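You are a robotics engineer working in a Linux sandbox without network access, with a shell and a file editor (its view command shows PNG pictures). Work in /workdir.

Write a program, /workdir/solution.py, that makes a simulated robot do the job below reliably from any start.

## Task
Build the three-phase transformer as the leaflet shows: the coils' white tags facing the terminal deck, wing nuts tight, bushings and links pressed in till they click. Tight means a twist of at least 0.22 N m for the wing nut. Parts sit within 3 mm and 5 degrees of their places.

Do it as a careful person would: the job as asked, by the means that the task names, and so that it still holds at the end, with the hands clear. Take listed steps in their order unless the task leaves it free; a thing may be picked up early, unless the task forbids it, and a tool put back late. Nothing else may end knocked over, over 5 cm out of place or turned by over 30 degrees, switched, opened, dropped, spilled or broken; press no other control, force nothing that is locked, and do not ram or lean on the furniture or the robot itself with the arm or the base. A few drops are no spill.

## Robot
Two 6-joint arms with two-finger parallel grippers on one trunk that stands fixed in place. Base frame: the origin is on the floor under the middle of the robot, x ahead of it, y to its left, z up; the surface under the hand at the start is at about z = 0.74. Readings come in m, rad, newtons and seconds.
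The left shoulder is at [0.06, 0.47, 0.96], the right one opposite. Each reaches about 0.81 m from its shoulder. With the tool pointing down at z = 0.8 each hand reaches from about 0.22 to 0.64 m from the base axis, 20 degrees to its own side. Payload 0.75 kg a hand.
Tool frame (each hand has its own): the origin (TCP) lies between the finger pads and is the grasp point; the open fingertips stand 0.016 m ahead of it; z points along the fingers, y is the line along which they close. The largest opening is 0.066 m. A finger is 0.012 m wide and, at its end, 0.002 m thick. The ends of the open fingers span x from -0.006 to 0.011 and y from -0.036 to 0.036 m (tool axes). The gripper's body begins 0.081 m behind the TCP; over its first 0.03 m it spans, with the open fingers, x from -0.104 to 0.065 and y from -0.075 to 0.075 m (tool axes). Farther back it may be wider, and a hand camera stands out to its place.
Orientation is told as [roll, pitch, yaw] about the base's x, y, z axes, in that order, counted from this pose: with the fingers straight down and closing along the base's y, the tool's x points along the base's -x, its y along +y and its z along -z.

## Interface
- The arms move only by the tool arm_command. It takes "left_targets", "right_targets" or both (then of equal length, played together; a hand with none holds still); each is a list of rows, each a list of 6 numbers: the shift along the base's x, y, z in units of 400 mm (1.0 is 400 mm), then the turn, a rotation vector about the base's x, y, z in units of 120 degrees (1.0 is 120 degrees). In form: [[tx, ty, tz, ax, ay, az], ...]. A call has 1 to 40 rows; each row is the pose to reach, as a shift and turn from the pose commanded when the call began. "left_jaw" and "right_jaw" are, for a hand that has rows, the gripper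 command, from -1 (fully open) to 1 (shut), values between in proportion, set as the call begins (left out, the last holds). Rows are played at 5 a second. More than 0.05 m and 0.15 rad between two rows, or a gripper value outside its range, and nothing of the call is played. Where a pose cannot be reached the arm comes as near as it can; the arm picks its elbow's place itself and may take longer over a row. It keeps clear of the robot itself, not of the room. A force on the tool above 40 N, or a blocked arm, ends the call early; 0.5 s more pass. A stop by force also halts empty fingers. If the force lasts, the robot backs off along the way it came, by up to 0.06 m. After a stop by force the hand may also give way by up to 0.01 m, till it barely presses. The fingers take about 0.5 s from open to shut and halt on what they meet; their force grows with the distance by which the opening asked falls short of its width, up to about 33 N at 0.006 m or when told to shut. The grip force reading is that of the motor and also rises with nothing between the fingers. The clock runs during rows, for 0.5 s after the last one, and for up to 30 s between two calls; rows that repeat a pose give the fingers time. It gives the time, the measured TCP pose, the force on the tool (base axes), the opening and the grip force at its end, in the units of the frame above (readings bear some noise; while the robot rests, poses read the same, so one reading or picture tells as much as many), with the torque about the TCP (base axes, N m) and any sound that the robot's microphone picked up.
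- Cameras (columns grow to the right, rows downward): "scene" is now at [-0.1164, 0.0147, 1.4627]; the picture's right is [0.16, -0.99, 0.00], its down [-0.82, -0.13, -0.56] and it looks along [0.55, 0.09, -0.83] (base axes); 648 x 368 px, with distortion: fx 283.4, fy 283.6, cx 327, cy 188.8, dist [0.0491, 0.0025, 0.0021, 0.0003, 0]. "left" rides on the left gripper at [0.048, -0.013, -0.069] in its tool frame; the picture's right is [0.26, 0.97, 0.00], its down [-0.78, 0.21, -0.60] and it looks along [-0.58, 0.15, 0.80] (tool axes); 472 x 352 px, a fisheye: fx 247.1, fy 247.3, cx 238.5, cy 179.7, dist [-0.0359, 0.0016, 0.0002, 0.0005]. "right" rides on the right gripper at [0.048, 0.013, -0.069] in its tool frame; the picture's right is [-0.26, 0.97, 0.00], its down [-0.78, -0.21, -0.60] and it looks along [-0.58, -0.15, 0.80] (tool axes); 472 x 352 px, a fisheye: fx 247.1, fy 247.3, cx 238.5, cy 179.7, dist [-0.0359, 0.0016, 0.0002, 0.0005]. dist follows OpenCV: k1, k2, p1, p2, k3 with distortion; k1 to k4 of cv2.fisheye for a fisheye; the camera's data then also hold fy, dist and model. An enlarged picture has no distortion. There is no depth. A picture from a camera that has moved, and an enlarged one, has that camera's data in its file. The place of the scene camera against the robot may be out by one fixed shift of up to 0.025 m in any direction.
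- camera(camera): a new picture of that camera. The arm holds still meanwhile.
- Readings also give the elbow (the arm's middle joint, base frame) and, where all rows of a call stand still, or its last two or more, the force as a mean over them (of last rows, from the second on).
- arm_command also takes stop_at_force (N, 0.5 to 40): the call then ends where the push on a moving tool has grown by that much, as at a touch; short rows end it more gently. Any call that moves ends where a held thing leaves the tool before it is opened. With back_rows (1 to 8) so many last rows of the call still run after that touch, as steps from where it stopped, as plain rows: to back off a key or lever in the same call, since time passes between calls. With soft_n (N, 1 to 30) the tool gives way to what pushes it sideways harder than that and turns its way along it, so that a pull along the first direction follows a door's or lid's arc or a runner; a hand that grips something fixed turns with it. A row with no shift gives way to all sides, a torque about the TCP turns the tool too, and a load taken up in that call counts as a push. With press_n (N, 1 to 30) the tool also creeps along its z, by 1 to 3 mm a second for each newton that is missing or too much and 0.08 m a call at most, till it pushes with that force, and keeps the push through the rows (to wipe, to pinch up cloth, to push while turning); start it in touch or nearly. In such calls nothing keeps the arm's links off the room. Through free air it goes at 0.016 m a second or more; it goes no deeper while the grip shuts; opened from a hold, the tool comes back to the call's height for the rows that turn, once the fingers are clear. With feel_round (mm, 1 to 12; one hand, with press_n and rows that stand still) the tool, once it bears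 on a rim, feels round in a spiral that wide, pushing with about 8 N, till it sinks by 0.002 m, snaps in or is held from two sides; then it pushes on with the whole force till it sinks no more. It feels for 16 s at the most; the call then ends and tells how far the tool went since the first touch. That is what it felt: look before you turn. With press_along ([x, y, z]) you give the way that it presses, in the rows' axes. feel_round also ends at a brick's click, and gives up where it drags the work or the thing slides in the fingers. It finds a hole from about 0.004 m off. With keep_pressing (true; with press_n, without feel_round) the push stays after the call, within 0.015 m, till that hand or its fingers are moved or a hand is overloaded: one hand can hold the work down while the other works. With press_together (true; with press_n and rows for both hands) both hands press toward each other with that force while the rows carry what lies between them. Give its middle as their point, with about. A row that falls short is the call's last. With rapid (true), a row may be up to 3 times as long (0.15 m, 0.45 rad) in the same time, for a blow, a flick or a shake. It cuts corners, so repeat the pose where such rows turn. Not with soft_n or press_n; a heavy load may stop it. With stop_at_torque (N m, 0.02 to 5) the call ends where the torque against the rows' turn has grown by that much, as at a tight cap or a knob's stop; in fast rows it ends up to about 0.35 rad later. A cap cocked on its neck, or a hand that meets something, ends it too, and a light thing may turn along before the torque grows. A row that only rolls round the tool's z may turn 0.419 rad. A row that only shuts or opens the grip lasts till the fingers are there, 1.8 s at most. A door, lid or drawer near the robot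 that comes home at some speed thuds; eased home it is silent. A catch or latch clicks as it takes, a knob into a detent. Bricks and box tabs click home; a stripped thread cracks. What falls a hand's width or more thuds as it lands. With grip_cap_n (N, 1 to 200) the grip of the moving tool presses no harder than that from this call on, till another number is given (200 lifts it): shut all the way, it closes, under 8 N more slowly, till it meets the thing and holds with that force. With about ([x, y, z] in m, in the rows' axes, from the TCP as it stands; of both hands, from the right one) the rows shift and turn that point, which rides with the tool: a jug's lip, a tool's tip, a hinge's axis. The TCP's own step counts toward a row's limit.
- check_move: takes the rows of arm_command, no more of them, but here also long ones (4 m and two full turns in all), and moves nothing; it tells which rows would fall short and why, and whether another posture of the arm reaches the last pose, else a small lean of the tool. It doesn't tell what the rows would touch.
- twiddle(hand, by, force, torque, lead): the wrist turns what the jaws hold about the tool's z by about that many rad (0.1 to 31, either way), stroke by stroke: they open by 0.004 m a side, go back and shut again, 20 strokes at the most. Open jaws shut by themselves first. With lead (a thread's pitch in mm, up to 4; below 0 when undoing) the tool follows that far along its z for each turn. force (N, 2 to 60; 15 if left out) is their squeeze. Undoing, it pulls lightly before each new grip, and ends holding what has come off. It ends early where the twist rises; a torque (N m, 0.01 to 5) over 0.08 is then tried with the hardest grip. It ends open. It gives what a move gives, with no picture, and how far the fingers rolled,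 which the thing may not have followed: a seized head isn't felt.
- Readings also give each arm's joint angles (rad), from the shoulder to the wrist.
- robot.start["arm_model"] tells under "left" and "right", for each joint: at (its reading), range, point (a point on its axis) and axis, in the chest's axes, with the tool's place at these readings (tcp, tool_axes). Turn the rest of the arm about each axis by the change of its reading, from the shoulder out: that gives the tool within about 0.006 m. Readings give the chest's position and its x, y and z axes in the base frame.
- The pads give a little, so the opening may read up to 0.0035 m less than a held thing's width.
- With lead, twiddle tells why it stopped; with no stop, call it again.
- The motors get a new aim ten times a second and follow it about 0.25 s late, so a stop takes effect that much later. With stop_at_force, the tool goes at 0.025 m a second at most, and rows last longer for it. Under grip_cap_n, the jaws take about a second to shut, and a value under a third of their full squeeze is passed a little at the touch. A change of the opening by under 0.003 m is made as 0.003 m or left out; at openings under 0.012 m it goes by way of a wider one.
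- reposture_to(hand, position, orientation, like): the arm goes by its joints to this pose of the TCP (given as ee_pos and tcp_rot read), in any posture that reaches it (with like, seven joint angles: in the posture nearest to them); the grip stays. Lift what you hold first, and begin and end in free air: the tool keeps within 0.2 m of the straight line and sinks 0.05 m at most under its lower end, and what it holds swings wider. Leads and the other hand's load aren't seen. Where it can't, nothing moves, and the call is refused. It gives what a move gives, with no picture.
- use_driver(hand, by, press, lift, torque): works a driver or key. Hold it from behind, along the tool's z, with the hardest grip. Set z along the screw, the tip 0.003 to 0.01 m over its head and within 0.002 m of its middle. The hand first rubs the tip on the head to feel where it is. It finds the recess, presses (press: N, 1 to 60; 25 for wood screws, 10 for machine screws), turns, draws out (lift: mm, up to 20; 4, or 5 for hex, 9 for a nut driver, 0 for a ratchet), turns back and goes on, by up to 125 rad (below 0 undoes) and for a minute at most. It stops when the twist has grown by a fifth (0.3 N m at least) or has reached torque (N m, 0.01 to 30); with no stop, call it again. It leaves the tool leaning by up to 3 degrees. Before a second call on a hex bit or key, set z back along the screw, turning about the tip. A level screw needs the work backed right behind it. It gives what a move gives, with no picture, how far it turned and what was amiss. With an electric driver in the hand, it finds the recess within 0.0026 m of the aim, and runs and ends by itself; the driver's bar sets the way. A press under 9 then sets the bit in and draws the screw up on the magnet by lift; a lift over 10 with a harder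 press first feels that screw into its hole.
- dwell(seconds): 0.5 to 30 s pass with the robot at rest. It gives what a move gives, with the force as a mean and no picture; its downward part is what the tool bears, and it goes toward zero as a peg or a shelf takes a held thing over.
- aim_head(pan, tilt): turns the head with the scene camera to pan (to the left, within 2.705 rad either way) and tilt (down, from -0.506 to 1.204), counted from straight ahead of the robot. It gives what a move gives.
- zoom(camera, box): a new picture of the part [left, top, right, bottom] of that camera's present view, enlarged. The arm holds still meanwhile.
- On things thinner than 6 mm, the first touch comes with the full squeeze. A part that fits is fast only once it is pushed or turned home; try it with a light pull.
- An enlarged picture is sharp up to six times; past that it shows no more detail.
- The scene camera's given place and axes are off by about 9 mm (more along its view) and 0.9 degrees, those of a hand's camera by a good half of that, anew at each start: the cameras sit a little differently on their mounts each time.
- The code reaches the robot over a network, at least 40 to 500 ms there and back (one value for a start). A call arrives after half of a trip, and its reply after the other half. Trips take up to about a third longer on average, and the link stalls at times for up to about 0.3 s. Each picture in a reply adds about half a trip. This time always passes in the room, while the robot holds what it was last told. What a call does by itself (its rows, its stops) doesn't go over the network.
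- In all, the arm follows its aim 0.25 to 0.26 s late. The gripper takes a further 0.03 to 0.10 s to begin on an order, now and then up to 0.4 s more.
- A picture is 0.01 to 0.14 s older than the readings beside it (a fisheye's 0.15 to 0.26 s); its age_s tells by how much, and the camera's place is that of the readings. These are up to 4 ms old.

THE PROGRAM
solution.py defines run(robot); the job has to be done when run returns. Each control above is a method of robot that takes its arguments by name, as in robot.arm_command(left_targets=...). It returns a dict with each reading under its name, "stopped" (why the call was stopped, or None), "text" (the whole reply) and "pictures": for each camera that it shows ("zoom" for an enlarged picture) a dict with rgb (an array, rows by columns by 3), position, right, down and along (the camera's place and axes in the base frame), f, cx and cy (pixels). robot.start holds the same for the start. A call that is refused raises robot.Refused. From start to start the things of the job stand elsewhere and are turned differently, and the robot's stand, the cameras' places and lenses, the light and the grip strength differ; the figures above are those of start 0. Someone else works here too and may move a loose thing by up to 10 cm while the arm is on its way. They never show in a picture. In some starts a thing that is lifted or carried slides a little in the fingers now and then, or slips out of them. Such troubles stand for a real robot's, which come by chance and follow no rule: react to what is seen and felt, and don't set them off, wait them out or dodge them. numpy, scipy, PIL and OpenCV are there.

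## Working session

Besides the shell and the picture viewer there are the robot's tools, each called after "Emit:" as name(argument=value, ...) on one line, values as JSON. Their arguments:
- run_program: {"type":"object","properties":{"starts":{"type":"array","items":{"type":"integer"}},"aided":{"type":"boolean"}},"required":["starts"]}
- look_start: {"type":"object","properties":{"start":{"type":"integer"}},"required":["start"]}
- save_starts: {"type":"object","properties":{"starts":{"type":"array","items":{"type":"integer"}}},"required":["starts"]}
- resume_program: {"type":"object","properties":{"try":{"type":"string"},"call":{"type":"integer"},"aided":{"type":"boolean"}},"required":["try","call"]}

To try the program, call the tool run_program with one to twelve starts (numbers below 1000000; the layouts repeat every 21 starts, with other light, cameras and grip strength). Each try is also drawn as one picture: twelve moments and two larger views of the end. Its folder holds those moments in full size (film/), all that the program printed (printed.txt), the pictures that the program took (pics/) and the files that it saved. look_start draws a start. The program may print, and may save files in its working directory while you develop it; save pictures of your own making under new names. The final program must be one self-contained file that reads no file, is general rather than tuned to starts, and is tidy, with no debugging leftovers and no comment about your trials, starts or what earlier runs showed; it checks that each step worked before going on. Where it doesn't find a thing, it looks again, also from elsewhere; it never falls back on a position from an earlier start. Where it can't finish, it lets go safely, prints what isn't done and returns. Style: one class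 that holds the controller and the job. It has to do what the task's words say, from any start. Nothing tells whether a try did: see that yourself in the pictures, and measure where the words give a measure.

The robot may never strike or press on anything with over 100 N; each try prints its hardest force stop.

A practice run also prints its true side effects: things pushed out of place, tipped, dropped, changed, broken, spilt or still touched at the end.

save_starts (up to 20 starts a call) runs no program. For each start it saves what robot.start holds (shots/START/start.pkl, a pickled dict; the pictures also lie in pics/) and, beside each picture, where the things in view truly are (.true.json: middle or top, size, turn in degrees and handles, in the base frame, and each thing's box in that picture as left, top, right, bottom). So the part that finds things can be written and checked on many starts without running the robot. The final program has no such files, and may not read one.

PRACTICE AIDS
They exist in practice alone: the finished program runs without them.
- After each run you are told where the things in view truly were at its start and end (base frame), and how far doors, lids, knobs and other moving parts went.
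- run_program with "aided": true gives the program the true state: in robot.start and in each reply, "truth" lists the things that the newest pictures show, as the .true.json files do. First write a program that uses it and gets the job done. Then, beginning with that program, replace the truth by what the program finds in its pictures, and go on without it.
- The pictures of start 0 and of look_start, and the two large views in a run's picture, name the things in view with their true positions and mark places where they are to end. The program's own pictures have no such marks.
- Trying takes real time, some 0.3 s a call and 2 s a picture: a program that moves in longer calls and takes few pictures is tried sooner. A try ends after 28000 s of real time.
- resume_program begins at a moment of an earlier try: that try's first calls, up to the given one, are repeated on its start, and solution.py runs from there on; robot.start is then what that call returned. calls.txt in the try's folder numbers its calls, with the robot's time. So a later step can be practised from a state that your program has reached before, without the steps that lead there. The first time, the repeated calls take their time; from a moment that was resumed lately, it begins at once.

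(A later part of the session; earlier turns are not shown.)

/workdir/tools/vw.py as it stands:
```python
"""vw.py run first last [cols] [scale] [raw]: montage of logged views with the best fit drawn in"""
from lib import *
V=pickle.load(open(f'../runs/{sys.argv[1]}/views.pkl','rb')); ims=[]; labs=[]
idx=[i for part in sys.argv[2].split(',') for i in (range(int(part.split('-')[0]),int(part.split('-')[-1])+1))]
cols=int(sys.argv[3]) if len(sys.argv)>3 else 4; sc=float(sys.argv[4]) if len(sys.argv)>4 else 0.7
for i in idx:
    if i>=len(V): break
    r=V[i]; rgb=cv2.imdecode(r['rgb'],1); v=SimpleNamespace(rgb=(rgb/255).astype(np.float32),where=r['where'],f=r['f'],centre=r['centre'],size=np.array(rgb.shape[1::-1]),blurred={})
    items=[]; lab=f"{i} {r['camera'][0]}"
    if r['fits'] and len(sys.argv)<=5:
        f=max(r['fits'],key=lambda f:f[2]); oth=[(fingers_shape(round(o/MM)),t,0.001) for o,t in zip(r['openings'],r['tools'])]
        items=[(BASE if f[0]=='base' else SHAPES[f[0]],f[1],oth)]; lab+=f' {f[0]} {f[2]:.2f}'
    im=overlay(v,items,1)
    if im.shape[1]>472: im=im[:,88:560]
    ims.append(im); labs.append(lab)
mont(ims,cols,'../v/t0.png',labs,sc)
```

View /workdir/v/t0.png

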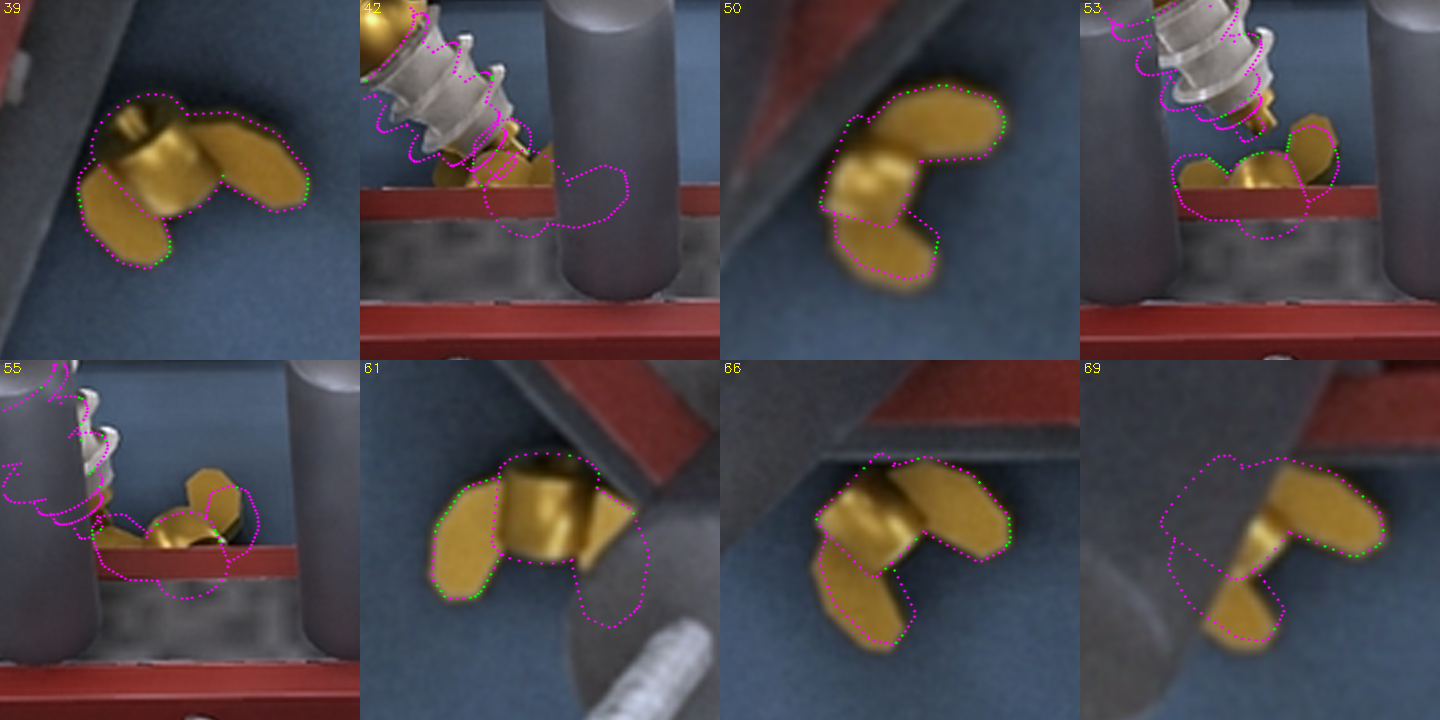

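```bash
cd /workdir && cat src/handling.py && cat src/grips.py
```

```text
    # ------------------------------------------------------------ picking up

    def sight_part(self, arm, part, radius):
        """Fit a loose part to a picture from the hand."""
        body, others, where = SHAPES[part.kind], self.blockers(part), part.where
        view = self.hand_view(arm, (apply(where, body.corners)[:, None] + (radius + 0.004) * CUBE).reshape(-1, 3))
        shifts = list(pose(spin(2, np.arange(6) * np.pi / 3) @ X * 0.4 * radius)) + [pose()]
        level = [(refine([view], body, start, lie, belief((8, 8, 0.3), (0.1, 0.1, 15)), others, (24, 16, 12, 8, 6)), lie)
                 for lie in rocked(part.kind, where, (-0.2, 0.0, 0.2))
                 for start in [slide(view, body, lie, radius, others)[0]] + [shift @ lie for shift in shifts]]
        reaches = (6, 4, 3, 3) if part.kind == "yoke" else (12, 8, 6, 4, 3)
        return max((fit_part([view], part.kind, fit.where, lie, belief((8, 8, 2), (2, 2, 15)), others, reaches)
                    for fit, lie in sorted(level, key=lambda entry: -entry[0].score)[:3]), key=lambda fit: fit.score)

    def sight_load(self, arm):
        """Find how the held part sits in the fingers; False if the pictures don't show it there."""
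        kind, body = arm.held.kind, SHAPES[arm.held.kind]
        frame = apply(self.tool(arm) @ arm.grip, body.middle + (body.corners - body.middle) * 1.3)
        views = [self.hand_view(arm, frame)] + ([self.scene_view(frame)] if kind == "yoke" else [])
        tool, others = self.tool(arm), self.blockers(arm.held)
        expected, reaches = tool @ arm.grip, (20, 14, 10, 7, 5, 4, 3)

        def fits_from(starts, pitch):
            prior = belief((4, 1, 4), (2, pitch, 2), tool[:3, :3])
            return [fit_part(views, kind, start, expected, prior, others, reaches) for start in starts]

        def merit(fit):
            return fit.score - 0.6 * abs(turn_of(inverse(expected) @ fit.where) @ arm.grip[1, :3]) * (fit.score < 0.8)

        starts = [expected] + [slide(view, body, expected, 0.008, others)[0] for view in views]
        fits = fits_from(starts, 10) + fits_from(starts, 0.1)
        if max(map(merit, fits)) < 0.55:
            swung = [nudged(expected, np.r_[0, 0, 0, angle * tool[:3, 1]], apply(tool, 0.008 * Z))
                     for angle in (-0.5, -0.25, 0.25, 0.5)]
            fits += fits_from([slide(views[0], body, where, 0.008, others)[0] for where in swung], 10)
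        best = max(fits, key=lambda fit: fit.score)
        found = best if best.where[:3, 2] @ expected[:3, 2] < 0 else max(fits, key=merit)
        unmoved = np.abs(apply(found.where - expected, body.corners)).max() < 0.002
        if found.where[:3, 2] @ expected[:3, 2] < 0 or found.score < (0.3 if unmoved else 0.4):
            return False
        arm.grip = inverse(tool) @ found.where
        return True

    def open_from(self, arm, tool, width, part):
        """Open the fingers wider than the width, by as much as the things round this tool pose leave room for."""
        spare = self.room(arm, solve_arm(arm.hand, tool), min(width + 0.008, WIDEST), self.things(part), 0.008)[0]
        self.set_jaws(arm, min(width + 0.008 + max(spare, 0), WIDEST))

    def hoist(self, arm, height):
        """Raise the tool by that much."""
        top = self.tool(arm)[2, 3] + height
        for _ in range(3):
            if self.tool(arm)[2, 3] < top - 0.006:
                self.glide(arm, pose((top - self.tool(arm)[2, 3]) * Z) @ self.tool(arm), 0.008)
        require(self.tool(arm)[2, 3] > top - 0.012, "the hand did not rise")

    def approach(self, move):
        """Bring the fingers to the part by sight; returns the tool's goal, or None if the plan does not fit how it lies."""
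        arm, part, planned = move.arm, move.part, move.part.where
        middle = middle_of(part)
        require(self.travel(arm, solve_arm(arm.hand, move.take @ pose(-STAND_OFF * Z))), "no way to the part")
        for radius, back in ((0.015, 0.02), (0.004, 0.0)):
            found = self.sight_part(arm, part, radius)
            if found.score < (0.4 if back else 0.15):
                self.phantoms.append(part)
                self.look_round(arm, part)
                return None
            part.where = found.where if found.score > 0.4 else part.where
            change = offset(part.where, planned, middle)
            if move.grip is None and part.kind in TURNED and abs(planned[2, 2]) > 0.9:
                change[5] = 0.0
            if (np.abs(change) > (0.007, 0.007, 0.007, 0.3, 0.3, 0.15)).any():
                return None
            goal = nudged(move.take, change * [1, 1, 1, 0, 0, 1], middle)
            require(self.glide(arm, goal @ pose(-back * Z), 0.008), "the hand was stopped on its way in")
        return goal

    def look_round(self, arm, part):
        """Seek a part that does not lie as was thought in a wider picture from the hand."""
        self.forget(part)
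        self.gather([self.hand_view(arm, middle_of(part) + CUBE * (0.09, 0.09, 0.03))])
        require(not self.missing(part.kind), "the part is not where it was thought to be")

    def find_again(self, arm, part, expected, radius):
        """Note where a part lies that the hand has just left."""
        part.where = expected
        found = self.sight_part(arm, part, radius)
        part.where = found.where
        if found.score < 0.4:
            self.look_round(arm, part)

    def slide_along(self, move):
        """Slide a part over the table, leading by as much as the soft arm lags."""
        arm, part, weight = move.arm, move.part, WEIGHTS.get(move.part.kind, 0.0)
        force = (10 + 0.8 * weight) * (move.way == "press")
        if move.way == "tow":
            self.open_from(arm, move.take, move.width, part)
        else:
            self.set_jaws(arm, move.width)
        goal = self.approach(move)
        if goal is None:
            return
        if move.way != "tow":
            goal = pose(-0.002 * Z) @ goal
        self.glide(arm, goal, touching=True)
        if move.way == "tow":
            self.set_jaws(arm, 0.0)
        aim, lead, drag = np.zeros(3), np.zeros(3), 0.2 * (force + weight) * unit(move.stroke)
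        for step in [*np.linspace(0, move.stroke, int(np.linalg.norm(move.stroke) / 0.009) + 2), move.stroke]:
            path, aim = solve_arm(arm.hand, pose(np.linspace(aim, step + lead, 4)[1:]) @ goal), step + lead
            pull = drag @ jacobian(arm.hand, path[0])[:3] / STIFFNESS * step.any()
            stopped = self.follow(arm, list(path + pull), press=force, touching=True, rest=0)
            lag = step + (goal - self.tool(arm))[:3, 3]
            lead += 0.7 * lag * [1, 1, 0]
            if stopped or not -0.011 < lag[2] < 0.007 or np.linalg.norm(lead) > 0.06:
                break
        for share in (1.0, 0.0):
            self.follow(arm, [self.joints(arm)], press=share * force + 0.01, touching=True)
        moved = pose((self.tool(arm) - goal)[:3, 3] * [1, 1, 0])
        if move.way == "tow":
            self.set_jaws(arm, move.width + 0.01)
        self.hoist(arm, 0.025 + max(-self.height(arm, goal), 0))
        self.back_off(arm)
        self.find_again(arm, part, moved @ part.where, 0.025)

    def pick(self, move):
        """Take and lift a part as planned; False if it lies otherwise than the plan thought."""
        arm, part, planned = move.arm, move.part, move.part.where
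        middle = SHAPES[part.kind].middle
        self.open_from(arm, move.take, move.width + 2 * abs(move.aside), part)
        goal = self.approach(move)
        if goal is None:
            return False
        if np.linalg.norm((goal - self.tool(arm))[:3, 3]) > 0.003:
            self.glide(arm, goal, touching=True)
        grip, wanted = inverse(self.tool(arm)) @ part.where, inverse(move.take @ pose(-move.aside * Y)) @ planned
        grip[1, 3] += (apply(wanted, middle) - apply(grip, middle))[1]
        self.set_jaws(arm, 0.0)
        slack = 0.005 if move.grip is None else 0.0
        require(max(move.width - 0.0045 - slack, 0.002) < arm.opening < move.width + 0.003 + slack, "the grip is not sound")
        if part.kind == "yoke" and (arm.opening < 0.022) == (abs(part.where[2, 2]) > 0.7):
            part.where = resting("yoke", Y if arm.opening < 0.022 else Z, middle_of(part), heading_of(part.where))
            raise RuntimeError("by its width it lies on another face than was thought")
        arm.held, arm.grip, arm.hold = part, grip, arm.opening
        if not self.threaded(part):
            self.hoist(arm, self.lift_for(part))
        part.perch = None
        require(self.sight_load(arm) or move.release is None, "the part does not sit right in the fingers")
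        return True

    # ------------------------------------------------------------ setting down

    @staticmethod
    def tool_for(arm, where, tool, copies):
        """The tool pose near the given one that brings the held part to this pose, or to one that looks the same."""
        twist = (inverse(where) @ tool @ arm.grip)[:2, :2]
        yaw, step = np.arctan2(twist[1, 0] - twist[0, 1], np.trace(twist)), 2 * np.pi / len(copies)
        yaw = yaw if len(copies) > 2 else np.round(yaw / step) * step
        return where @ pose(rotation=spin(2, yaw)) @ inverse(arm.grip)

    def let_go(self, arm):
        """Open the fingers and draw back along them."""
        part, tool = arm.held, self.tool(arm)
        part.where, arm.held = tool @ arm.grip, None
        self.open_from(arm, tool, arm.opening + 0.002, part)
        self.back_off(arm)

    def back_off(self, arm):
        return any(self.glide(arm, self.tool(arm) @ pose(-share * STAND_OFF * Z), 0.008) for share in (1, 0.6))

    def set_down(self, move):
        """Put the held part on the table where the plan wants it."""
        arm, part = move.arm, move.part
        goal = self.tool_for(arm, move.end, move.put, KIT[part.kind].copies)
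        if np.isinf(self.crowding(arm, self.things(part), pose(0.003 * Z) @ goal, move.width)):
            goal = move.put
        hover, now = solve_arm(arm.hand, pose(LIFT * Z) @ goal), self.joints(arm)
        if hover[1] < now[1] and self.overtaxed(arm, now, 0.3):
            hover = shoulder_held(arm.hand, hover, now[1])
        require(self.travel(arm, hover), "no way to the free place")
        self.sight_load(arm)
        lowest = apply(goal @ arm.grip, SHAPES[part.kind].corners)[:, 2].min() - TABLE
        goal = pose(-min(lowest, self.room(arm, solve_arm(arm.hand, goal), arm.opening, [], 0.001)[1] + 0.001) * Z) @ goal
        self.glide(arm, pose(0.006 * Z) @ goal)
        self.glide(arm, pose(-0.001 * Z) @ goal, 0.003, touching=True)
        strayed = (self.tool(arm) - goal)[:3, 3] * [1, 1, 0]
        self.let_go(arm)
        end = move.end
        if part.kind == "yoke" and 0.4 < abs(end[2, 2]) < 0.9:
            end = resting("yoke", Z, apply(end, SHAPES["yoke"].middle), heading_of(end))
        self.find_again(arm, part, pose(strayed) @ end, 0.015)

    def put_away(self, arm):
        """Get rid of what the hand holds by putting it on a free place, upright or the way it hangs."""
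        part = arm.held
        part.where = self.tool(arm) @ arm.grip
        move = SimpleNamespace(part=part, arm=arm, take=self.tool(arm), width=arm.opening, aside=0.0)
        ups = [spin(2, yaw) @ up for up in KIT[part.kind].ups for yaw in np.arange(24) * np.pi / 12
               if yaw == 0 or part.kind in TURNED or np.isclose(yaw, np.pi)]
        ups.sort(key=lambda up: -up @ part.where[2, :3])
        lies = [resting(part.kind, up, Z, 0.0) for up in ups[:3]]
        require(any(self.choose_spot(move, lie) for lie in lies + [part.where]), "no room to put the part down")
        self.set_down(move)

    def lower(self, arm):
        """Bring what the hand holds straight down on whatever lies under it, and let it go there."""
        tool, things, load = self.tool(arm), self.things(), apply(arm.grip, skin_of(arm.held.kind))
        for depth in np.arange(0, 0.4, 0.003):
            below = solve_arm(arm.hand, pose(-depth * Z) @ tool)
            if min(self.room(arm, below, arm.opening, things, 0.001, load)) < -0.002:
                break
        self.glide(arm, pose(-depth * Z) @ tool, 0.006, touching=True)
        self.let_go(arm)
# ---------------------------------------------------------------- grips and seats

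WIDEST = 0.066
HAND_CAMERA = np.array([0.048, 0.0, -0.069])


def pinches(width, point, depth, yaws=(0,), cost=0.0):
    """Tool poses in a part's frame that close on it across the yaw, with the pads that deep over the point (mm)."""
    pad = pose(np.array([-2.5, 0, -depth]) * MM)
    return [(pose(np.array(point) * MM, aimed(yaw, tilt)) @ pad, width * MM, cost)
            for yaw in yaws for tilt in np.radians(np.arange(-175, 180, 10))]


RAKE_GRIPS = [grip for grip in pinches(23.4, (0, 0, 5), 11, cost=3.0) if 0.7 < grip[0][2, 2] < 0.85]
GULLET = np.array(list(product((-0.01, 0.0, 0.01), (-0.008, 0.0, 0.008), np.arange(-0.08, 0.0, 0.008))))
RAKE_HOLDS, RAKE_TIP = [inverse(tool) for tool, _, _ in RAKE_GRIPS[1:]], 0.053 * Z


@cache
def grips_of(kind):
    """The ways to hold a part that keep the rest of the gripper off it."""
    quarter, all_round = (np.pi / 2,), np.arange(24) * np.pi / 12
    found = {"ring": lambda: pinches(56, (0, 0, 9), 11),
             "inner": lambda: pinches(39, (0, 0, 54), 10) + pinches(39, (0, 0, 32), 9, cost=0.3),
             "yoke": lambda: pinches(24, (0, 0, 13), 9),
             "nut": lambda: pinches(36, (0, 0, 15), 12, quarter),
             "bushing": lambda: pinches(25.6, (0, 0, 27), 11) + RAKE_GRIPS,
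             "link": lambda: pinches(36, (0, 0, 16), 13, quarter)}.get(
        kind, lambda: pinches(58, (0, 0, 47), 11, all_round))()
    usable = []
    for tool, width, cost in found:
        points, margins = gripper_skin("right", int(min(width / MM + 8, 66)))
        if clearance(apply(tool, points), margins, [(SHAPES[kind], pose())]) > 0:
            overhead = max(1 - np.linalg.norm(apply(tool, HAND_CAMERA)[:2]) / 0.04, 0)
            usable.append((tool, width, cost + overhead * (kind in ("nut", "bushing", "link"))))
    tools, widths, costs = map(np.array, zip(*usable))
    return SimpleNamespace(tools=tools, widths=widths, costs=costs)


@cache
def hooks_of(kind):
    """Tool poses in a hollow part's frame that put both fingertips, or the upper one, down its bore."""
    found, top = [], SHAPES[kind].corners[:, 2].max()
    hands = [(0, 8, 0), (np.pi, 8, 0)] + [(side * np.pi / 2, opening, side * (opening / 2 + 1))
                                          for side in (1, -1) for opening in (32, 40, 50)]
    for tilt, (roll, opening, tip), ahead in product(np.radians(np.arange(0, 70, 5)), hands, (-10, -5, 0, 7, 14)):
        points, margins = gripper_skin("right", opening)
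        for depth in (14, 10, 7, 4):
            tool = (pose((ahead * MM, 0, top - depth * MM), aimed(0, tilt) @ spin(2, roll))
                    @ pose(np.array([-2.5, -tip, -16]) * MM))
            if clearance(apply(tool, points), margins, [(SHAPES[kind], pose())]) > 0.0002:
                found.append((tool, opening * MM, 0.15 * (14 - depth)))
                break
    tools, widths, costs = map(np.array, zip(*found))
    return SimpleNamespace(tools=tools, widths=widths, costs=costs)


@cache
def skin_of(kind, spacing=0.008):
    return skin(SHAPES[kind].solids, spacing)


def rough_pinches(tools, part, span):
    """Centre these tool poses on what lies within span of them; returns them, the widths and how unsure each hold is."""
    middle, points = middle_of(part), apply(part.where, skin_of(part.kind, 0.0015 + 0.025 * SHAPES[part.kind].reach))
    points = points[np.linalg.norm((points - middle)[:, :2], axis=1) < 0.045]
    local = (points - tools[:, None, :3, 3]).astype(np.float32) @ tools[:, :3, :3].astype(np.float32)
    back = 0.016 - local[..., 2]
    inside = np.minimum(back, 0.005 + 0.3 * back - np.abs(local[..., 0] - 0.0025))
    inside[(back > 0.036) | (np.abs(local[..., 1]) > span)] = -1
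    reaches, slopes, touches = [], [], []
    for side in (1, -1):
        rim, pad, core = (np.where(inside > margin, side * local[..., 1] - 0.095 * back, -1)
                          for margin in (-0.0015, 0.0, 0.003))
        near = pad > pad.max(1, keepdims=True) - 0.0007
        reaches.append(pad.max(1))
        slopes.append((rim.max(1) - core.max(1)) / 0.0045)
        touches.append((local * near[..., None]).sum(1) / near.sum(1, keepdims=True))
    widths, slope = reaches[0] + reaches[1], np.maximum(*slopes)
    skew = np.linalg.norm((touches[0] - touches[1])[:, ::2], axis=1) / np.maximum(widths, 0.005)
    held = (tools @ pose((touches[0] + touches[1]) / 2))[:, :3, 3]
    lever = np.linalg.norm((held - middle)[:, :2], axis=1) * WEIGHTS.get(part.kind, 0.5)
    widest = 0.028 if part.kind == "bushing" else 0.0595
    sound = (widths > 0.005) & (widths < widest) & (slope < 0.7) & (skew < 1.1) & (lever < 0.06)
    return (tools @ pose(np.outer(reaches[0] - reaches[1], Y) / 2), widths,
            np.where(sound, 2 * sum(slopes) + 2 * skew + 25 * lever, np.inf))


def seat(kind, x, y, z, entry, yaw=None, releases=((0, 0),)):
    """A part's place on the base and the height of what it is threaded over (mm).

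    It may be let go in any of the listed ways: so many mm short of its place and leaning by so many degrees.
    """
    where = pose(np.array([x, y, z]) * MM, spin(2, yaw or 0.0))
    ways = [SimpleNamespace(where=nudged(where, np.radians([0, 0, 0, 0, -lean, 0]), apply(where, 0.003 * Z)),
                            gap=gap * MM, lean=lean, cost=0.06 * gap + 0.4 * lean + 3 * (lean > 0)) for gap, lean in releases]
    mouth = z + 64 if kind in COILS else LIMB_TOP if kind in ("ring", "inner") else entry
    return SimpleNamespace(kind=kind, where=where, rise=(entry - z) * MM, mouth=(mouth - z) * MM, releases=ways,
                           copies=np.array(ROUND) if yaw is None else KIT[kind].copies,
                           fast=kind not in ("nut", "bushing", "link"))


def seats_in_order():
    limbs = [(0, LIMB_TOP), (PITCH, STUD_TOP), (-PITCH, STUD_TOP)]
    slides = [(gap, 0) for gap in (0, 15, 30, 45, 60)]
    return ([seat("ring", 0, y, LIMB_FOOT, top, None, slides) for y, top in limbs]
            + [seat("inner", 0, y, LIMB_FOOT + 11, top, None, slides[:4]) for y, top in limbs]
            + [seat(kind, 0, y, LIMB_FOOT + 11, top, np.pi, slides[:4]) for kind, (y, top) in zip(COILS, limbs)]
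            + [seat("yoke", 0, 0, LIMB_TOP, STUD_TOP, np.pi / 2, [(0, 0), (19, 5), (22, 10), (24, 15), (25, 20)])]
            + [seat("nut", 0, y, LIMB_TOP + 21, STUD_TOP) for y in (PITCH, -PITCH)]
            + [seat("bushing", PIN_X, y, DECK, PIN_TOP) for y in (0, PITCH, -PITCH)]
            + [seat("link", SOCKET_X, y, SOCKET_TOP, SOCKET_TOP + 8.3, np.pi / 2) for y in (34, -34)])
```

```bash
cd /workdir && cat src/control.py
```

```text
class TransformerBuilder:
    """Drives the two arms and builds the transformer."""

    def __init__(self, robot):
        self.robot = robot
        self.troubles = (RuntimeError, robot.Refused)
        self.lenses = robot.start["pictures"]
        self.gains = {}
        self.scene_fix = pose()
        self.base = None
        self.fixtures = [PLATFORM]
        self.parts = []
        self.seats = seats_in_order()
        self.top = None
        self.sightings = []
        self.sounds = []
        self.phantoms = []
        self.reserved = []
        self.doubts = {kind: np.zeros(len(grips_of(kind).costs)) for kind in LOOSE_KINDS}
        self.random = np.random.default_rng(0)
        self.arms = [SimpleNamespace(hand=hand, offsets=np.zeros(6), strength=SHOULDER_STRENGTH, held=None, grip=None,
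                                     hold=0.0, mount=None, lens=None) for hand in SIDE]
        self.take_readings(robot.start)
        for arm in self.arms:
            arm.command = arm.motors - droop(arm.hand, arm.motors)[0]
            arm.lean = np.zeros(6)

    # ------------------------------------------------------------ readings

    def call(self, name, **arguments):
        reply = getattr(self.robot, name)(**arguments)
        if "left_ee_pos" in reply:
            self.take_readings(reply)
        if reply.get("heard"):
            self.sounds.append(reply["heard"])
        return reply

    def take_readings(self, reply):
        for arm in self.arms:
            hand = arm.hand
            arm.motors = np.delete(reply[hand + "_joint angles"], 2)
            rotation = Rotation.from_euler("xyz", reply[hand + "_tcp_rot"]).as_matrix() @ DOWN
            self.fit_motors(arm, pose(reply[hand + "_ee_pos"], rotation), 0.0006)
            arm.opening = reply[hand + "_width"]
            arm.force, arm.torque = np.array(reply[hand + "_ft_force"]), np.array(reply[hand + "_torque"])

    @staticmethod
    def fit_motors(arm, reported, spread):
        """Refine the joint angles, known to within spread, by a reported tool pose."""
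        now, rates = chain(arm.hand, arm.motors)[0], jacobian(arm.hand, arm.motors)
        weighted = rates.T @ belief(0.12, 0.03)
        arm.motors = arm.motors + np.linalg.solve(weighted @ rates + np.eye(6) / spread ** 2,
                                                  weighted @ offset(reported, now, now[:3, 3]))

    @staticmethod
    def joints(arm):
        return arm.motors + arm.offsets

    def tool(self, arm):
        return chain(arm.hand, self.joints(arm))[0]

    @staticmethod
    def load(arm):
        return WEIGHTS.get(arm.held.kind, 0.0) if arm.held else 0.0

    def overtaxed(self, arm, q, spare=0.0):
        """Whether in this posture the shoulder can hold and lower the load, but not raise it."""
        return self.load(arm) > 0 and strain(q, self.load(arm)) > arm.strength - spare

    # ------------------------------------------------------------ moving

    def follow(self, arm, path, press=0.0, touching=False, rest=1, **options):
        """Drive the joints through these angles, allowing for droop and friction and bearing down with press newtons.

        Returns the reason for an early stop, or None.
        """
        hand, load, commands, stopped = arm.hand, self.load(arm), [], None
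        first = before = self.joints(arm)
        for q in path:
            bent, play = droop(hand, q, load - press)
            if not press:
                arm.lean = np.where(np.abs(q - before) > 3e-4, np.sign(q - before), arm.lean)
            last = commands[-1] if commands else arm.command
            commands += joint_steps(hand, last, q - arm.offsets - bent + arm.lean * play, 0.048, 0.14)
            before = q
        commands += commands[-1:] * rest
        while commands and not stopped:
            origin, batch, commands = chain(hand, arm.command)[0], commands[:40], commands[40:]
            rows = [offset(chain(hand, c)[0], origin, origin[:3, 3]) / ROW_UNITS for c in batch]
            stopped = self.call("arm_command", **{hand + "_targets": np.array(rows).tolist()}, **options)["stopped"]
            arm.command = batch[-1]
        now = self.joints(arm)
        bent, play = droop(hand, now, load)
        if stopped:
            arm.command, arm.lean = arm.motors - bent, np.zeros(6)
        elif not touching:
            driven = (np.abs(now - first) > 0.003) & (arm.lean != 0)
            arm.command = np.where(driven, arm.motors - bent + arm.lean * play, arm.command)
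        if load and ("blocked" in stopped if stopped else now[1] - path[-1][1] > 0.03):
            arm.strength = np.clip(strain(now, load) - 0.3, SHOULDER_STRENGTH - 1.2, arm.strength)
        if arm.held and (arm.opening < 0.5 * arm.hold or "left the tool" in (stopped or "")):
            self.forget(arm.held)
            arm.held = None
            raise RuntimeError("the part slipped out of the fingers")
        return stopped

    def line(self, arm, goal, stride=0.012):
        """Joint angles along the straight way to a pose; None where it leaves the arm's reach.

        Where the shoulder is too weak to rise, the elbow keeps the height and the tool strays outward.
        """
        hand, start, path = arm.hand, self.tool(arm), [self.joints(arm)]
        span = offset(goal, start, start[:3, 3])
        count = int(max(np.linalg.norm(span[:3]) / stride, np.linalg.norm(span[3:]) / 0.1)) + 1
        for i in range(count):
            tool = between(start, goal, (i + 1) / count)
            q = solve_arm(hand, tool)
            held = shoulder_held(hand, q, path[-1][1])
            path.append(held if q[1] < path[-1][1] and self.overtaxed(arm, held) else q)
            if np.isinf(awkwardness(hand, np.array([tool, chain(hand, path[-1])[0]]), 0.12)).any():
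                return None
        return path[1:]

    def glide(self, arm, goal, stride=0.012, **options):
        """Move straight to a pose; True if nothing stopped the arm."""
        path = self.line(arm, goal, stride)
        return path is not None and not self.follow(arm, path, **options)

    def settle(self, arm, goal, tolerance):
        """Move to a pose and correct what is left, a few times at most; True if it ends within twice the tolerance."""
        for _ in range(3):
            self.glide(arm, goal, 0.005)
            miss = np.linalg.norm((goal - self.tool(arm))[:3, 3])
            if miss < tolerance:
                break
        return miss < 2 * tolerance

    def set_jaws(self, arm, opening):
        jaw = float(np.clip(1 - opening / 0.033, -1, 1))
        self.call("arm_command", **{arm.hand + "_targets": [[0.0] * 6] * 2, arm.hand + "_jaw": jaw})

    # ------------------------------------------------------------ finding a way

    def things(self, without=None):
        """Every shape that stands in the room, with its pose."""
        held = [arm.held for arm in self.arms]
        parts = [p for p in self.parts if p is not without and not any(p is h for h in held)]
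        return self.fixtures + [(BASE, self.base)] + [(SHAPES[p.kind], p.where) for p in parts]

    @staticmethod
    def room(arm, q, opening, things, limit, load=None):
        """How clear the gripper, the forearm and a load's points stay of these things, and of the table."""
        points, margins = gripper_skin(arm.hand, int(np.ceil(opening / MM / 2)) * 2)
        if load is not None:
            points, margins = np.vstack([points, load]), np.r_[margins, np.full(len(load), 0.002)]
        tool, joints, _ = chain(arm.hand, q)
        points = apply(tool, points)
        above = (points[:, 2] - TABLE - margins).min()
        if above < -0.01:
            return above, above
        forearm = clearance(np.linspace(joints[2], joints[3], 12), np.full(12, 0.035), things, limit)
        return clearance(points, margins, things, forearm), above

    def way_test(self, arm, ends, room):
        """A test of whether the way between two postures keeps that room from things, or less of it near the ends."""
        hand, things = arm.hand, self.things()
        load = apply(arm.grip, skin_of(arm.held.kind)) if arm.held else None

        def room_at(q):
            return min(self.room(arm, q, arm.opening, things, room, load))

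        gaps = [(chain(hand, q)[0][:3, 3], room_at(q)) for q in ends]

        def free(first, last):
            steps = joint_steps(hand, first, last, 0.014, 0.08)
            if last[1] < first[1] - 0.003 and any(self.overtaxed(arm, q) for q in [first] + steps):
                return False
            for q in steps:
                place = chain(hand, q)[0][:3, 3]
                wanted = min(gap - 0.001 + 0.1 * np.linalg.norm(place - end) for end, gap in gaps)
                if room_at(q) < min(wanted, 0.9 * room):
                    return False
            return True

        return free

    def route(self, arm, goal, room):
        """Joint angles along a free way to a posture; None if none is found."""
        start = self.joints(arm)
        free = self.way_test(arm, (start, goal), room)

        def raised(q, lift, fold, jitter=0.0):
            step = [0, -lift - 0.5 * fold, fold, 0, 0, 0] + jitter * self.random.normal(size=6)
            if self.overtaxed(arm, start):
                step[1:3] = 0, -lift
            return permitted(q + step)

        ways = [(0, 0, 0), (0.1, 0, 0), (0.2, 0, 0), (0.33, 0, 0), (0.15, 0.3, 0), (0.3, 0.3, 0), (0.45, 0.1, 0), (0.3, 0.6, 0)]
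        ways += [(self.random.uniform(0.05, 0.6), self.random.uniform(-0.2, 0.7), 0.08) for _ in range(35)]
        exits, entries = [], []
        for way in ways:
            out, into = (raised(q, *way) if way[0] else q for q in (start, goal))
            new_exits = [out] if free(start, out) else []
            new_entries = [into] if free(into, goal) else []
            pairs = list(product(new_exits, entries)) + list(product(exits + new_exits, new_entries))
            exits, entries = exits + new_exits, entries + new_entries
            for out, into in pairs[-6:]:
                if free(out, into):
                    legs = [(start, out), (out, into), (into, goal)]
                    return [q for a, b in legs if a is not b for q in joint_steps(arm.hand, a, b) + [b]]
        return None

    def travel(self, arm, goal, room=0.012):
        """Go to a posture through free air, if need be with less room to spare; True on arrival."""
        path = self.route(arm, goal, room) or self.route(arm, goal, room / 3)
        return path is not None and not self.follow(arm, path, rest=0)

    def parked(self, arm):
        return np.abs(PARKED[arm.hand] - self.joints(arm)).max() < 0.15

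    def park(self, arm):
        goal = PARKED[arm.hand]
        if self.parked(arm):
            return True
        if self.base is None:
            return not self.follow(arm, joint_steps(arm.hand, self.joints(arm), goal))
        return self.travel(arm, goal)

    def make_room(self, arm):
        require(all(other is arm or self.park(other) for other in self.arms), "the other arm is in the way")

    # ------------------------------------------------------------ looking

    def scene_view(self, points):
        """An enlarged picture of these points from the head."""
        lens = self.lenses["scene"]
        box = frame_box(lens, self.scene_fix @ camera_pose(lens), points)
        picture = self.call("zoom", camera="scene", box=box.tolist())["pictures"]["zoom"]
        if "scene" not in self.gains:
            self.gains["scene"] = table_gains(picture["rgb"])
        return make_view(picture, self.scene_fix @ camera_pose(picture), self.gains["scene"])

    def hand_view(self, arm, points):
        """An enlarged picture of these points from the hand."""
        box = frame_box(self.lenses[arm.hand], self.tool(arm) @ arm.lens, points)
        picture = self.call("zoom", camera=arm.hand, box=box.tolist())["pictures"]["zoom"]
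        self.fit_motors(arm, camera_pose(picture) @ inverse(arm.mount), 0.02)
        return make_view(picture, self.tool(arm) @ arm.lens, self.gains[arm.hand])

    def blockers(self, without=None):
        """What may hide an outline: the parts, the fingers and what they hold."""
        found = [(body, where, 0.001) for body, where in self.things(without)[len(self.fixtures):]]
        for arm in self.arms:
            found.append((fingers_shape(round(arm.opening / MM)), self.tool(arm), 0.001))
            if arm.held and arm.held is not without:
                found.append((SHAPES[arm.held.kind], self.tool(arm) @ arm.grip, 0.002))
        return [entry for entry in found if entry[0] is not without]

    # ------------------------------------------------------------ calibration

    def calibrate_lens(self, arm, opening):
        """Find where the hand's camera truly sits, by the fingers in its picture."""
        self.follow(arm, [self.joints(arm)], rest=0)
        self.set_jaws(arm, opening)
        picture = self.call("zoom", camera=arm.hand, box=[118, 70, 358, 290])["pictures"]["zoom"]
        before = chain(arm.hand, arm.motors)[0]
        self.call("dwell", seconds=0.5)
        arm.mount = inverse(between(before, chain(arm.hand, arm.motors)[0], 0.5)) @ camera_pose(picture)
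        self.gains[arm.hand] = table_gains(self.lenses[arm.hand]["rgb"])
        view, fingers = make_view(picture, arm.mount, self.gains[arm.hand]), shape(*finger_pieces(arm.opening))
        starts = [slide(view, fingers, pose(depth * arm.mount[:3, 2]), 0.014)[0] for depth in np.arange(-4, 5) * 0.004]
        found = max((refine([view], fingers, start, pose(), belief(5, 0.5), (), (14, 10, 6, 4, 3, 3)) for start in starts),
                    key=lambda fit: fit.score)
        arm.lens = inverse(found.where) @ arm.mount
        return found.score

    def sight_base(self, arm, radius):
        """Look at the base from the hand and keep the sighting for the calibration."""
        view = self.hand_view(arm, apply(self.base, BASE.corners * 1.15))
        others, where = self.blockers(BASE), self.base
        for reach in (radius, radius / 4):
            where = slide(view, BASE, where, reach, others)[0]
        found = refine([view], BASE, where, where, belief(20, 4), others, (12, 10, 8, 6, 4, 3, 3))
        if found.score > 0.55 and found.support > 120:
            self.sightings.append((arm, arm.motors, inverse(found.where) @ self.tool(arm)))
            self.fit_offsets()
        return found

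    def fit_offsets(self):
        """Fit the joints' zero errors and the base's place to all sightings."""
        guess = self.base

        def placed(x):
            return pose((*(guess[:2, 3] + x[:2]), TABLE), spin(2, x[2] + turn_of(guess)[2]))

        def misses(x):
            offsets, rows = dict(zip(SIDE, x[3:].reshape(2, 6))), []
            for arm, motors, tool_in_base in self.sightings:
                tool = chain(arm.hand, motors + offsets[arm.hand])[0]
                rows.append(offset(placed(x) @ tool_in_base, tool, tool[:3, 3]) / ([0.0006] * 3 + [0.003] * 3))
            return np.r_[np.ravel(rows), x / np.r_[0.03, 0.03, 0.1, np.tile([0.01, 0.02, 0.02, 0.06, 0.06, 0.1], 2)]]

        start = np.r_[np.zeros(3), self.arms[0].offsets, self.arms[1].offsets]
        best = least_squares(misses, start, loss="soft_l1", f_scale=2.0, x_scale=0.01).x
        self.base = placed(best)
        for arm, offsets in zip(self.arms, best[3:].reshape(2, 6)):
            arm.offsets = offsets

    def outlooks(self, arm, point, tilts, field=0.35):
        """Postures, with the tool's tilt in this range, from which the hand's camera looks at the point."""
        side, things, found = SIDE[arm.hand], self.things(), []
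        for _ in range(1500):
            heading, tilt, roll, distance = self.random.uniform((-0.5, tilts[0], -0.5, 0.18), (1.7, tilts[1], 0.5, 0.3))
            rotation = spin(2, side * heading) @ spin(1, -tilt) @ spin(0, roll) @ DOWN
            sight = rotation @ arm.lens[:3, :3] @ unit(np.r_[self.random.uniform((-field, -0.4), (field, 0.0)), 1])
            tool = pose(point - distance * sight - rotation @ arm.lens[:3, 3], rotation)
            q = solve_arm(arm.hand, tool)
            if awkwardness(arm.hand, tool) < 1.0 and min(self.room(arm, q, WIDEST, things, 0.04)) > 0.035:
                found.append(q)
        return np.array(found)

    def calibrate_arm(self, arm):
        """Look at the base with the wrist in postures as unlike as may be."""
        self.set_jaws(arm, WIDEST)
        found = self.outlooks(arm, apply(self.base, (-0.04, 0, 0.05)), (-0.1, 1.1))
        chosen = [found[np.argmin(np.linalg.norm(found - found.mean(0), axis=1))]]
        while len(chosen) < 8:
            chosen.append(found[np.argmax(np.linalg.norm(found[:, None] - np.array(chosen), axis=2).min(1))])
        for q in chosen[:1] + sorted(chosen[1:], key=lambda q: q[3]):
            if self.travel(arm, q, 0.035):
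                self.sight_base(arm, 0.012 if self.sighted(arm) > 1 else 0.035)
        return self.sighted(arm) >= 4

    def sighted(self, arm):
        return sum(entry[0] is arm for entry in self.sightings)
```

```bash
cd /workdir && sed -n 17,80p runs/036_start40/say.txt | cut -c1-150; cd tools && python vw.py 036_start40 30-33,44-46,55,56 5 0.62 raw
```

```text
[91 v29 192s] MOVE inner left slide hook 6.9 [649.  19. 772.] h-50t45 [ 0. 70.  0.] w32
[94 v30 228s]    part inner 0.83/146 [-3.1 -0.9 -1.7] [ 0.8 -0.1  0. ]
[95 v30 231s]      glide True err [ 1.1  0.4 -0.3] [ 3. -5.  7.] F [-7.  3.  0.] w 32.0
[96 v31 231s]    part inner 0.78/130 [-0.4  0.2 -0.1] [-0.   0.1  0. ]
[97 v31 232s]      glide True err [ 0.4 -0.2  0.8] [ 0. -5. -2.] F [-6.  4.  1.] w 32.0
[98 v31 234s]      glide True err [-1.1 -2.  -0.4] [-8.  6. -4.] F [-5.  4.  1.] w 32.0
[100 v31 236s]        push 0.0 [-3.4  6.6 -3. ] [-5.  1. -7.] F [ 8. -6. -2.] w 32.0
[104 v31 241s]        push 0.0 [-1.6 44.9 -3.4] [-4.  4.  1.] F [ 7. -4. -3.] w 32.0
[108 v31 246s]        push 0.0 [-1.8 70.4 -3.3] [-7.  0.  1.] F [ 3. -2. -3.] w 32.0
[111 v31 249s]      glide True err [-0.  -0.8  0. ] [-6. -2. -2.] F [ 6. -2. -4.] w 32.0
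[112 v31 251s]      glide True err [-0.5 -0.7 -1.2] [ 2.  7. -4.] F [ 6. -3. -2.] w 32.0
[113 v32 251s]    part inner 0.23/146 [ -3.8 -19.7   0.8] [-0.3 -1.6 -0. ]
[113 v32 251s] TROUBLE look round inner
[114 v33 251s] MOVE red left rough 0.5 [593. 216. 769.] h-11t16F h4t16F [343.   4. 769.] w56 a0 M11.3/12.2
[117 v34 286s]    part red 0.65/246 [-1.5 -0.4 -2.6] [-0.3 -0.2  0.2]
[118 v34 288s]      glide True err [-0.6 -0.3  0.8] [-0.  1. -2.] F [-4.  3.  1.] w 66.0
[119 v35 288s]    part red 0.61/241 [-0.7 -0.3 -0.1] [0.1 0.1 0.1]
[120 v35 290s]      glide True err [-0.7 -1.3  0.9] [ 2. -1. -9.] F [-5.  2.  2.] w 66.0
[121 v35 291s]      shut w 55.2 g 33.1 T [-0.13 -0.14 -0.01]
[122 v35 293s]      glide True err [ 1.7 -1.2 -1.1] [-4. -2.  2.] F [ 1. -0. -6.] w 55.2
[123 v36 293s]    load True 0.64 4 [ 0.1 -0.2  0.4] [-0.6  0.  -0.2]
[125 v37 299s]    load True 0.64 4 [-0.1  0.1  0.1] [-0.1  0.  -0.2]
[126 v37 300s]      glide True err [ 0.5 -0.5  0.5] [3. 4. 1.] F [ 1. -2. -2.] w 55.2
[127 v37 302s]      glide True err [0.1 0.2 0.3] [-10.  -2.   3.] F [ 0. -0. -2.] w 55.2
[129 v37 305s]      glide True err [ 1.6  1.4 -0.6] [ 0. -3.  5.] F [ 0. -0. -2.] w 66.0
[130 v38 305s]    part red 0.65/247 [2.4 3.2 0.4] [-0.4 -0.6  0.4]
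[130 v38 305s] MOVE ring left rough 0.3 [524. 184. 746.] h-56t24 h94t24 [380. 280. 740.] w54 a0 M8.9/12.2
[133 v39 340s]    part ring 0.96/99 [-1.4  1.3 -2.2] [-0.2 -0.2 -0. ]
[134 v39 341s]      glide True err [-1.7  0.4  1.6] [ 4. -0. -4.] F [-4.  2.  2.] w 66.0
[135 v40 341s]    part ring 0.96/99 [-0.3 -0.7  0.9] [0.1 0.2 0. ]
[136 v40 343s]      glide True err [-0.4 -0.4  0.4] [-1. -5. -4.] F [-4.  2.  2.] w 66.0
[137 v40 345s]      shut w 54.0 g 32.8 T [-0.02  0.04  0.03]
[138 v40 347s]      glide True err [ 0.8 -0.4 -1.3] [-0.  4.  5.] F [ 0.  0. -4.] w 54.0
[139 v41 347s]    load True 0.95 4 [ 1.  -0.2 -0.5] [ 0.1  0.1 -0.1]
[141 v42 354s]    load True 0.95 4 [-0. -0. -0.] [-0.   0.1  0. ]
[142 v42 356s]      glide True err [-1.1  0.8 -0.3] [ 5.  2. -2.] F [ 1. -2.  2.] w 54.0
[143 v42 357s]      glide True err [-1.4  0.1  0.2] [ 1.  4. -6.] F [-3.  2.  3.] w 54.0
[145 v42 362s]      glide True err [-1.6  1.  -0.9] [-3.  2.  0.] F [-0.  1. -2.] w 66.0
[146 v43 362s]    part ring 0.92/99 [-0.6 -0.4 -1.1] [ 0.   0.1 -0. ]
[146 v43 362s] MOVE inner left rough 4.1 [647.  53. 760.] h-57t42 h-57t42 [ 403. -212.  760.] w38 a0 M12.5/12.2
[149 v44 400s]    part inner 0.88/142 [ 0.6  0.8 -1.6] [-0.3 -0.  -0. ]
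[150 v44 402s]      glide True err [1.6 2.4 0.9] [ 5. -0.  1.] F [-7.  4.  2.] w 48.0
[151 v45 402s]    part inner 0.80/142 [-0.2  0.1  0. ] [0.1 0.  0. ]
[152 v45 404s]      glide True err [-0.6 -0.5  0.3] [-1.  0.  2.] F [-7.  4.  2.] w 48.0
[153 v45 405s]      shut w 38.0 g 33.0 T [ 0.02 -0.09  0.04]
[154 v45 407s]      glide True err [ 9.5 -5.5 -3.1] [ 0.  2. -0.] F [-8.  4. -1.] w 38.0
[155 v46 407s]    load True 0.8 4 [ 1.4  0.3 -0.7] [0.1 0.2 0.1]
[155 v46 407s]   travel failed
[155 v46 407s] TROUBLE inner: no way to the free place
[155 v46 407s]   put away, strength 12.2
[155 v46 407s]   put away, strength 12.2
[155 v46 407s] TROUBLE lower
[155 v46 407s]      glide False err [-0.  0. 33.] [0. 0. 0.] F [-8.  4. -1.] w 38.0
[157 v46 419s]      glide True err [-1.4 -1.8  3. ] [-2. -2. -0.] F [ 8. -4. -2.] w 56.0
[159 v46 423s]      glide True err [ 0.4 -0.1 -0.8] [-1. -2. -6.] F [ 7. -3. -1.] w 66.0
[168 v54 430s] SURVEY missing []
[168 v54 430s] MOVE inner left rough 4.4 [659.  46. 760.] h-55t61 h65t61 [586. 259. 760.] w27 a-12 M12.3/12.2
[171 v55 469s]    part inner 0.78/150 [-1.   1.1 -1.4] [-0.1 -0.  -0.1]
[172 v55 471s]      glide True err [0.6 2.5 0.1] [2. 0. 5.] F [-4.  4.  2.] w 66.0
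[173 v56 471s]    part inner 0.73/147 [-0.3  0.3 -0.1] [0.1 0.  0. ]
[174 v56 473s]      glide True err [ 0.5 -0.3  0.1] [-0. -2.  5.] F [-5.  4.  2.] w 66.0
[175 v56 474s]      shut w 0.0 g 25.6 T [ 0.01  0.   -0.02]
[175 v56 474s] TROUBLE inner: the grip is not sound
[177 v56 478s]      glide True err [-0.  -2.7  1.4] [ -0.  -8. -10.] F [ 5. -2. -4.] w 8.0
```

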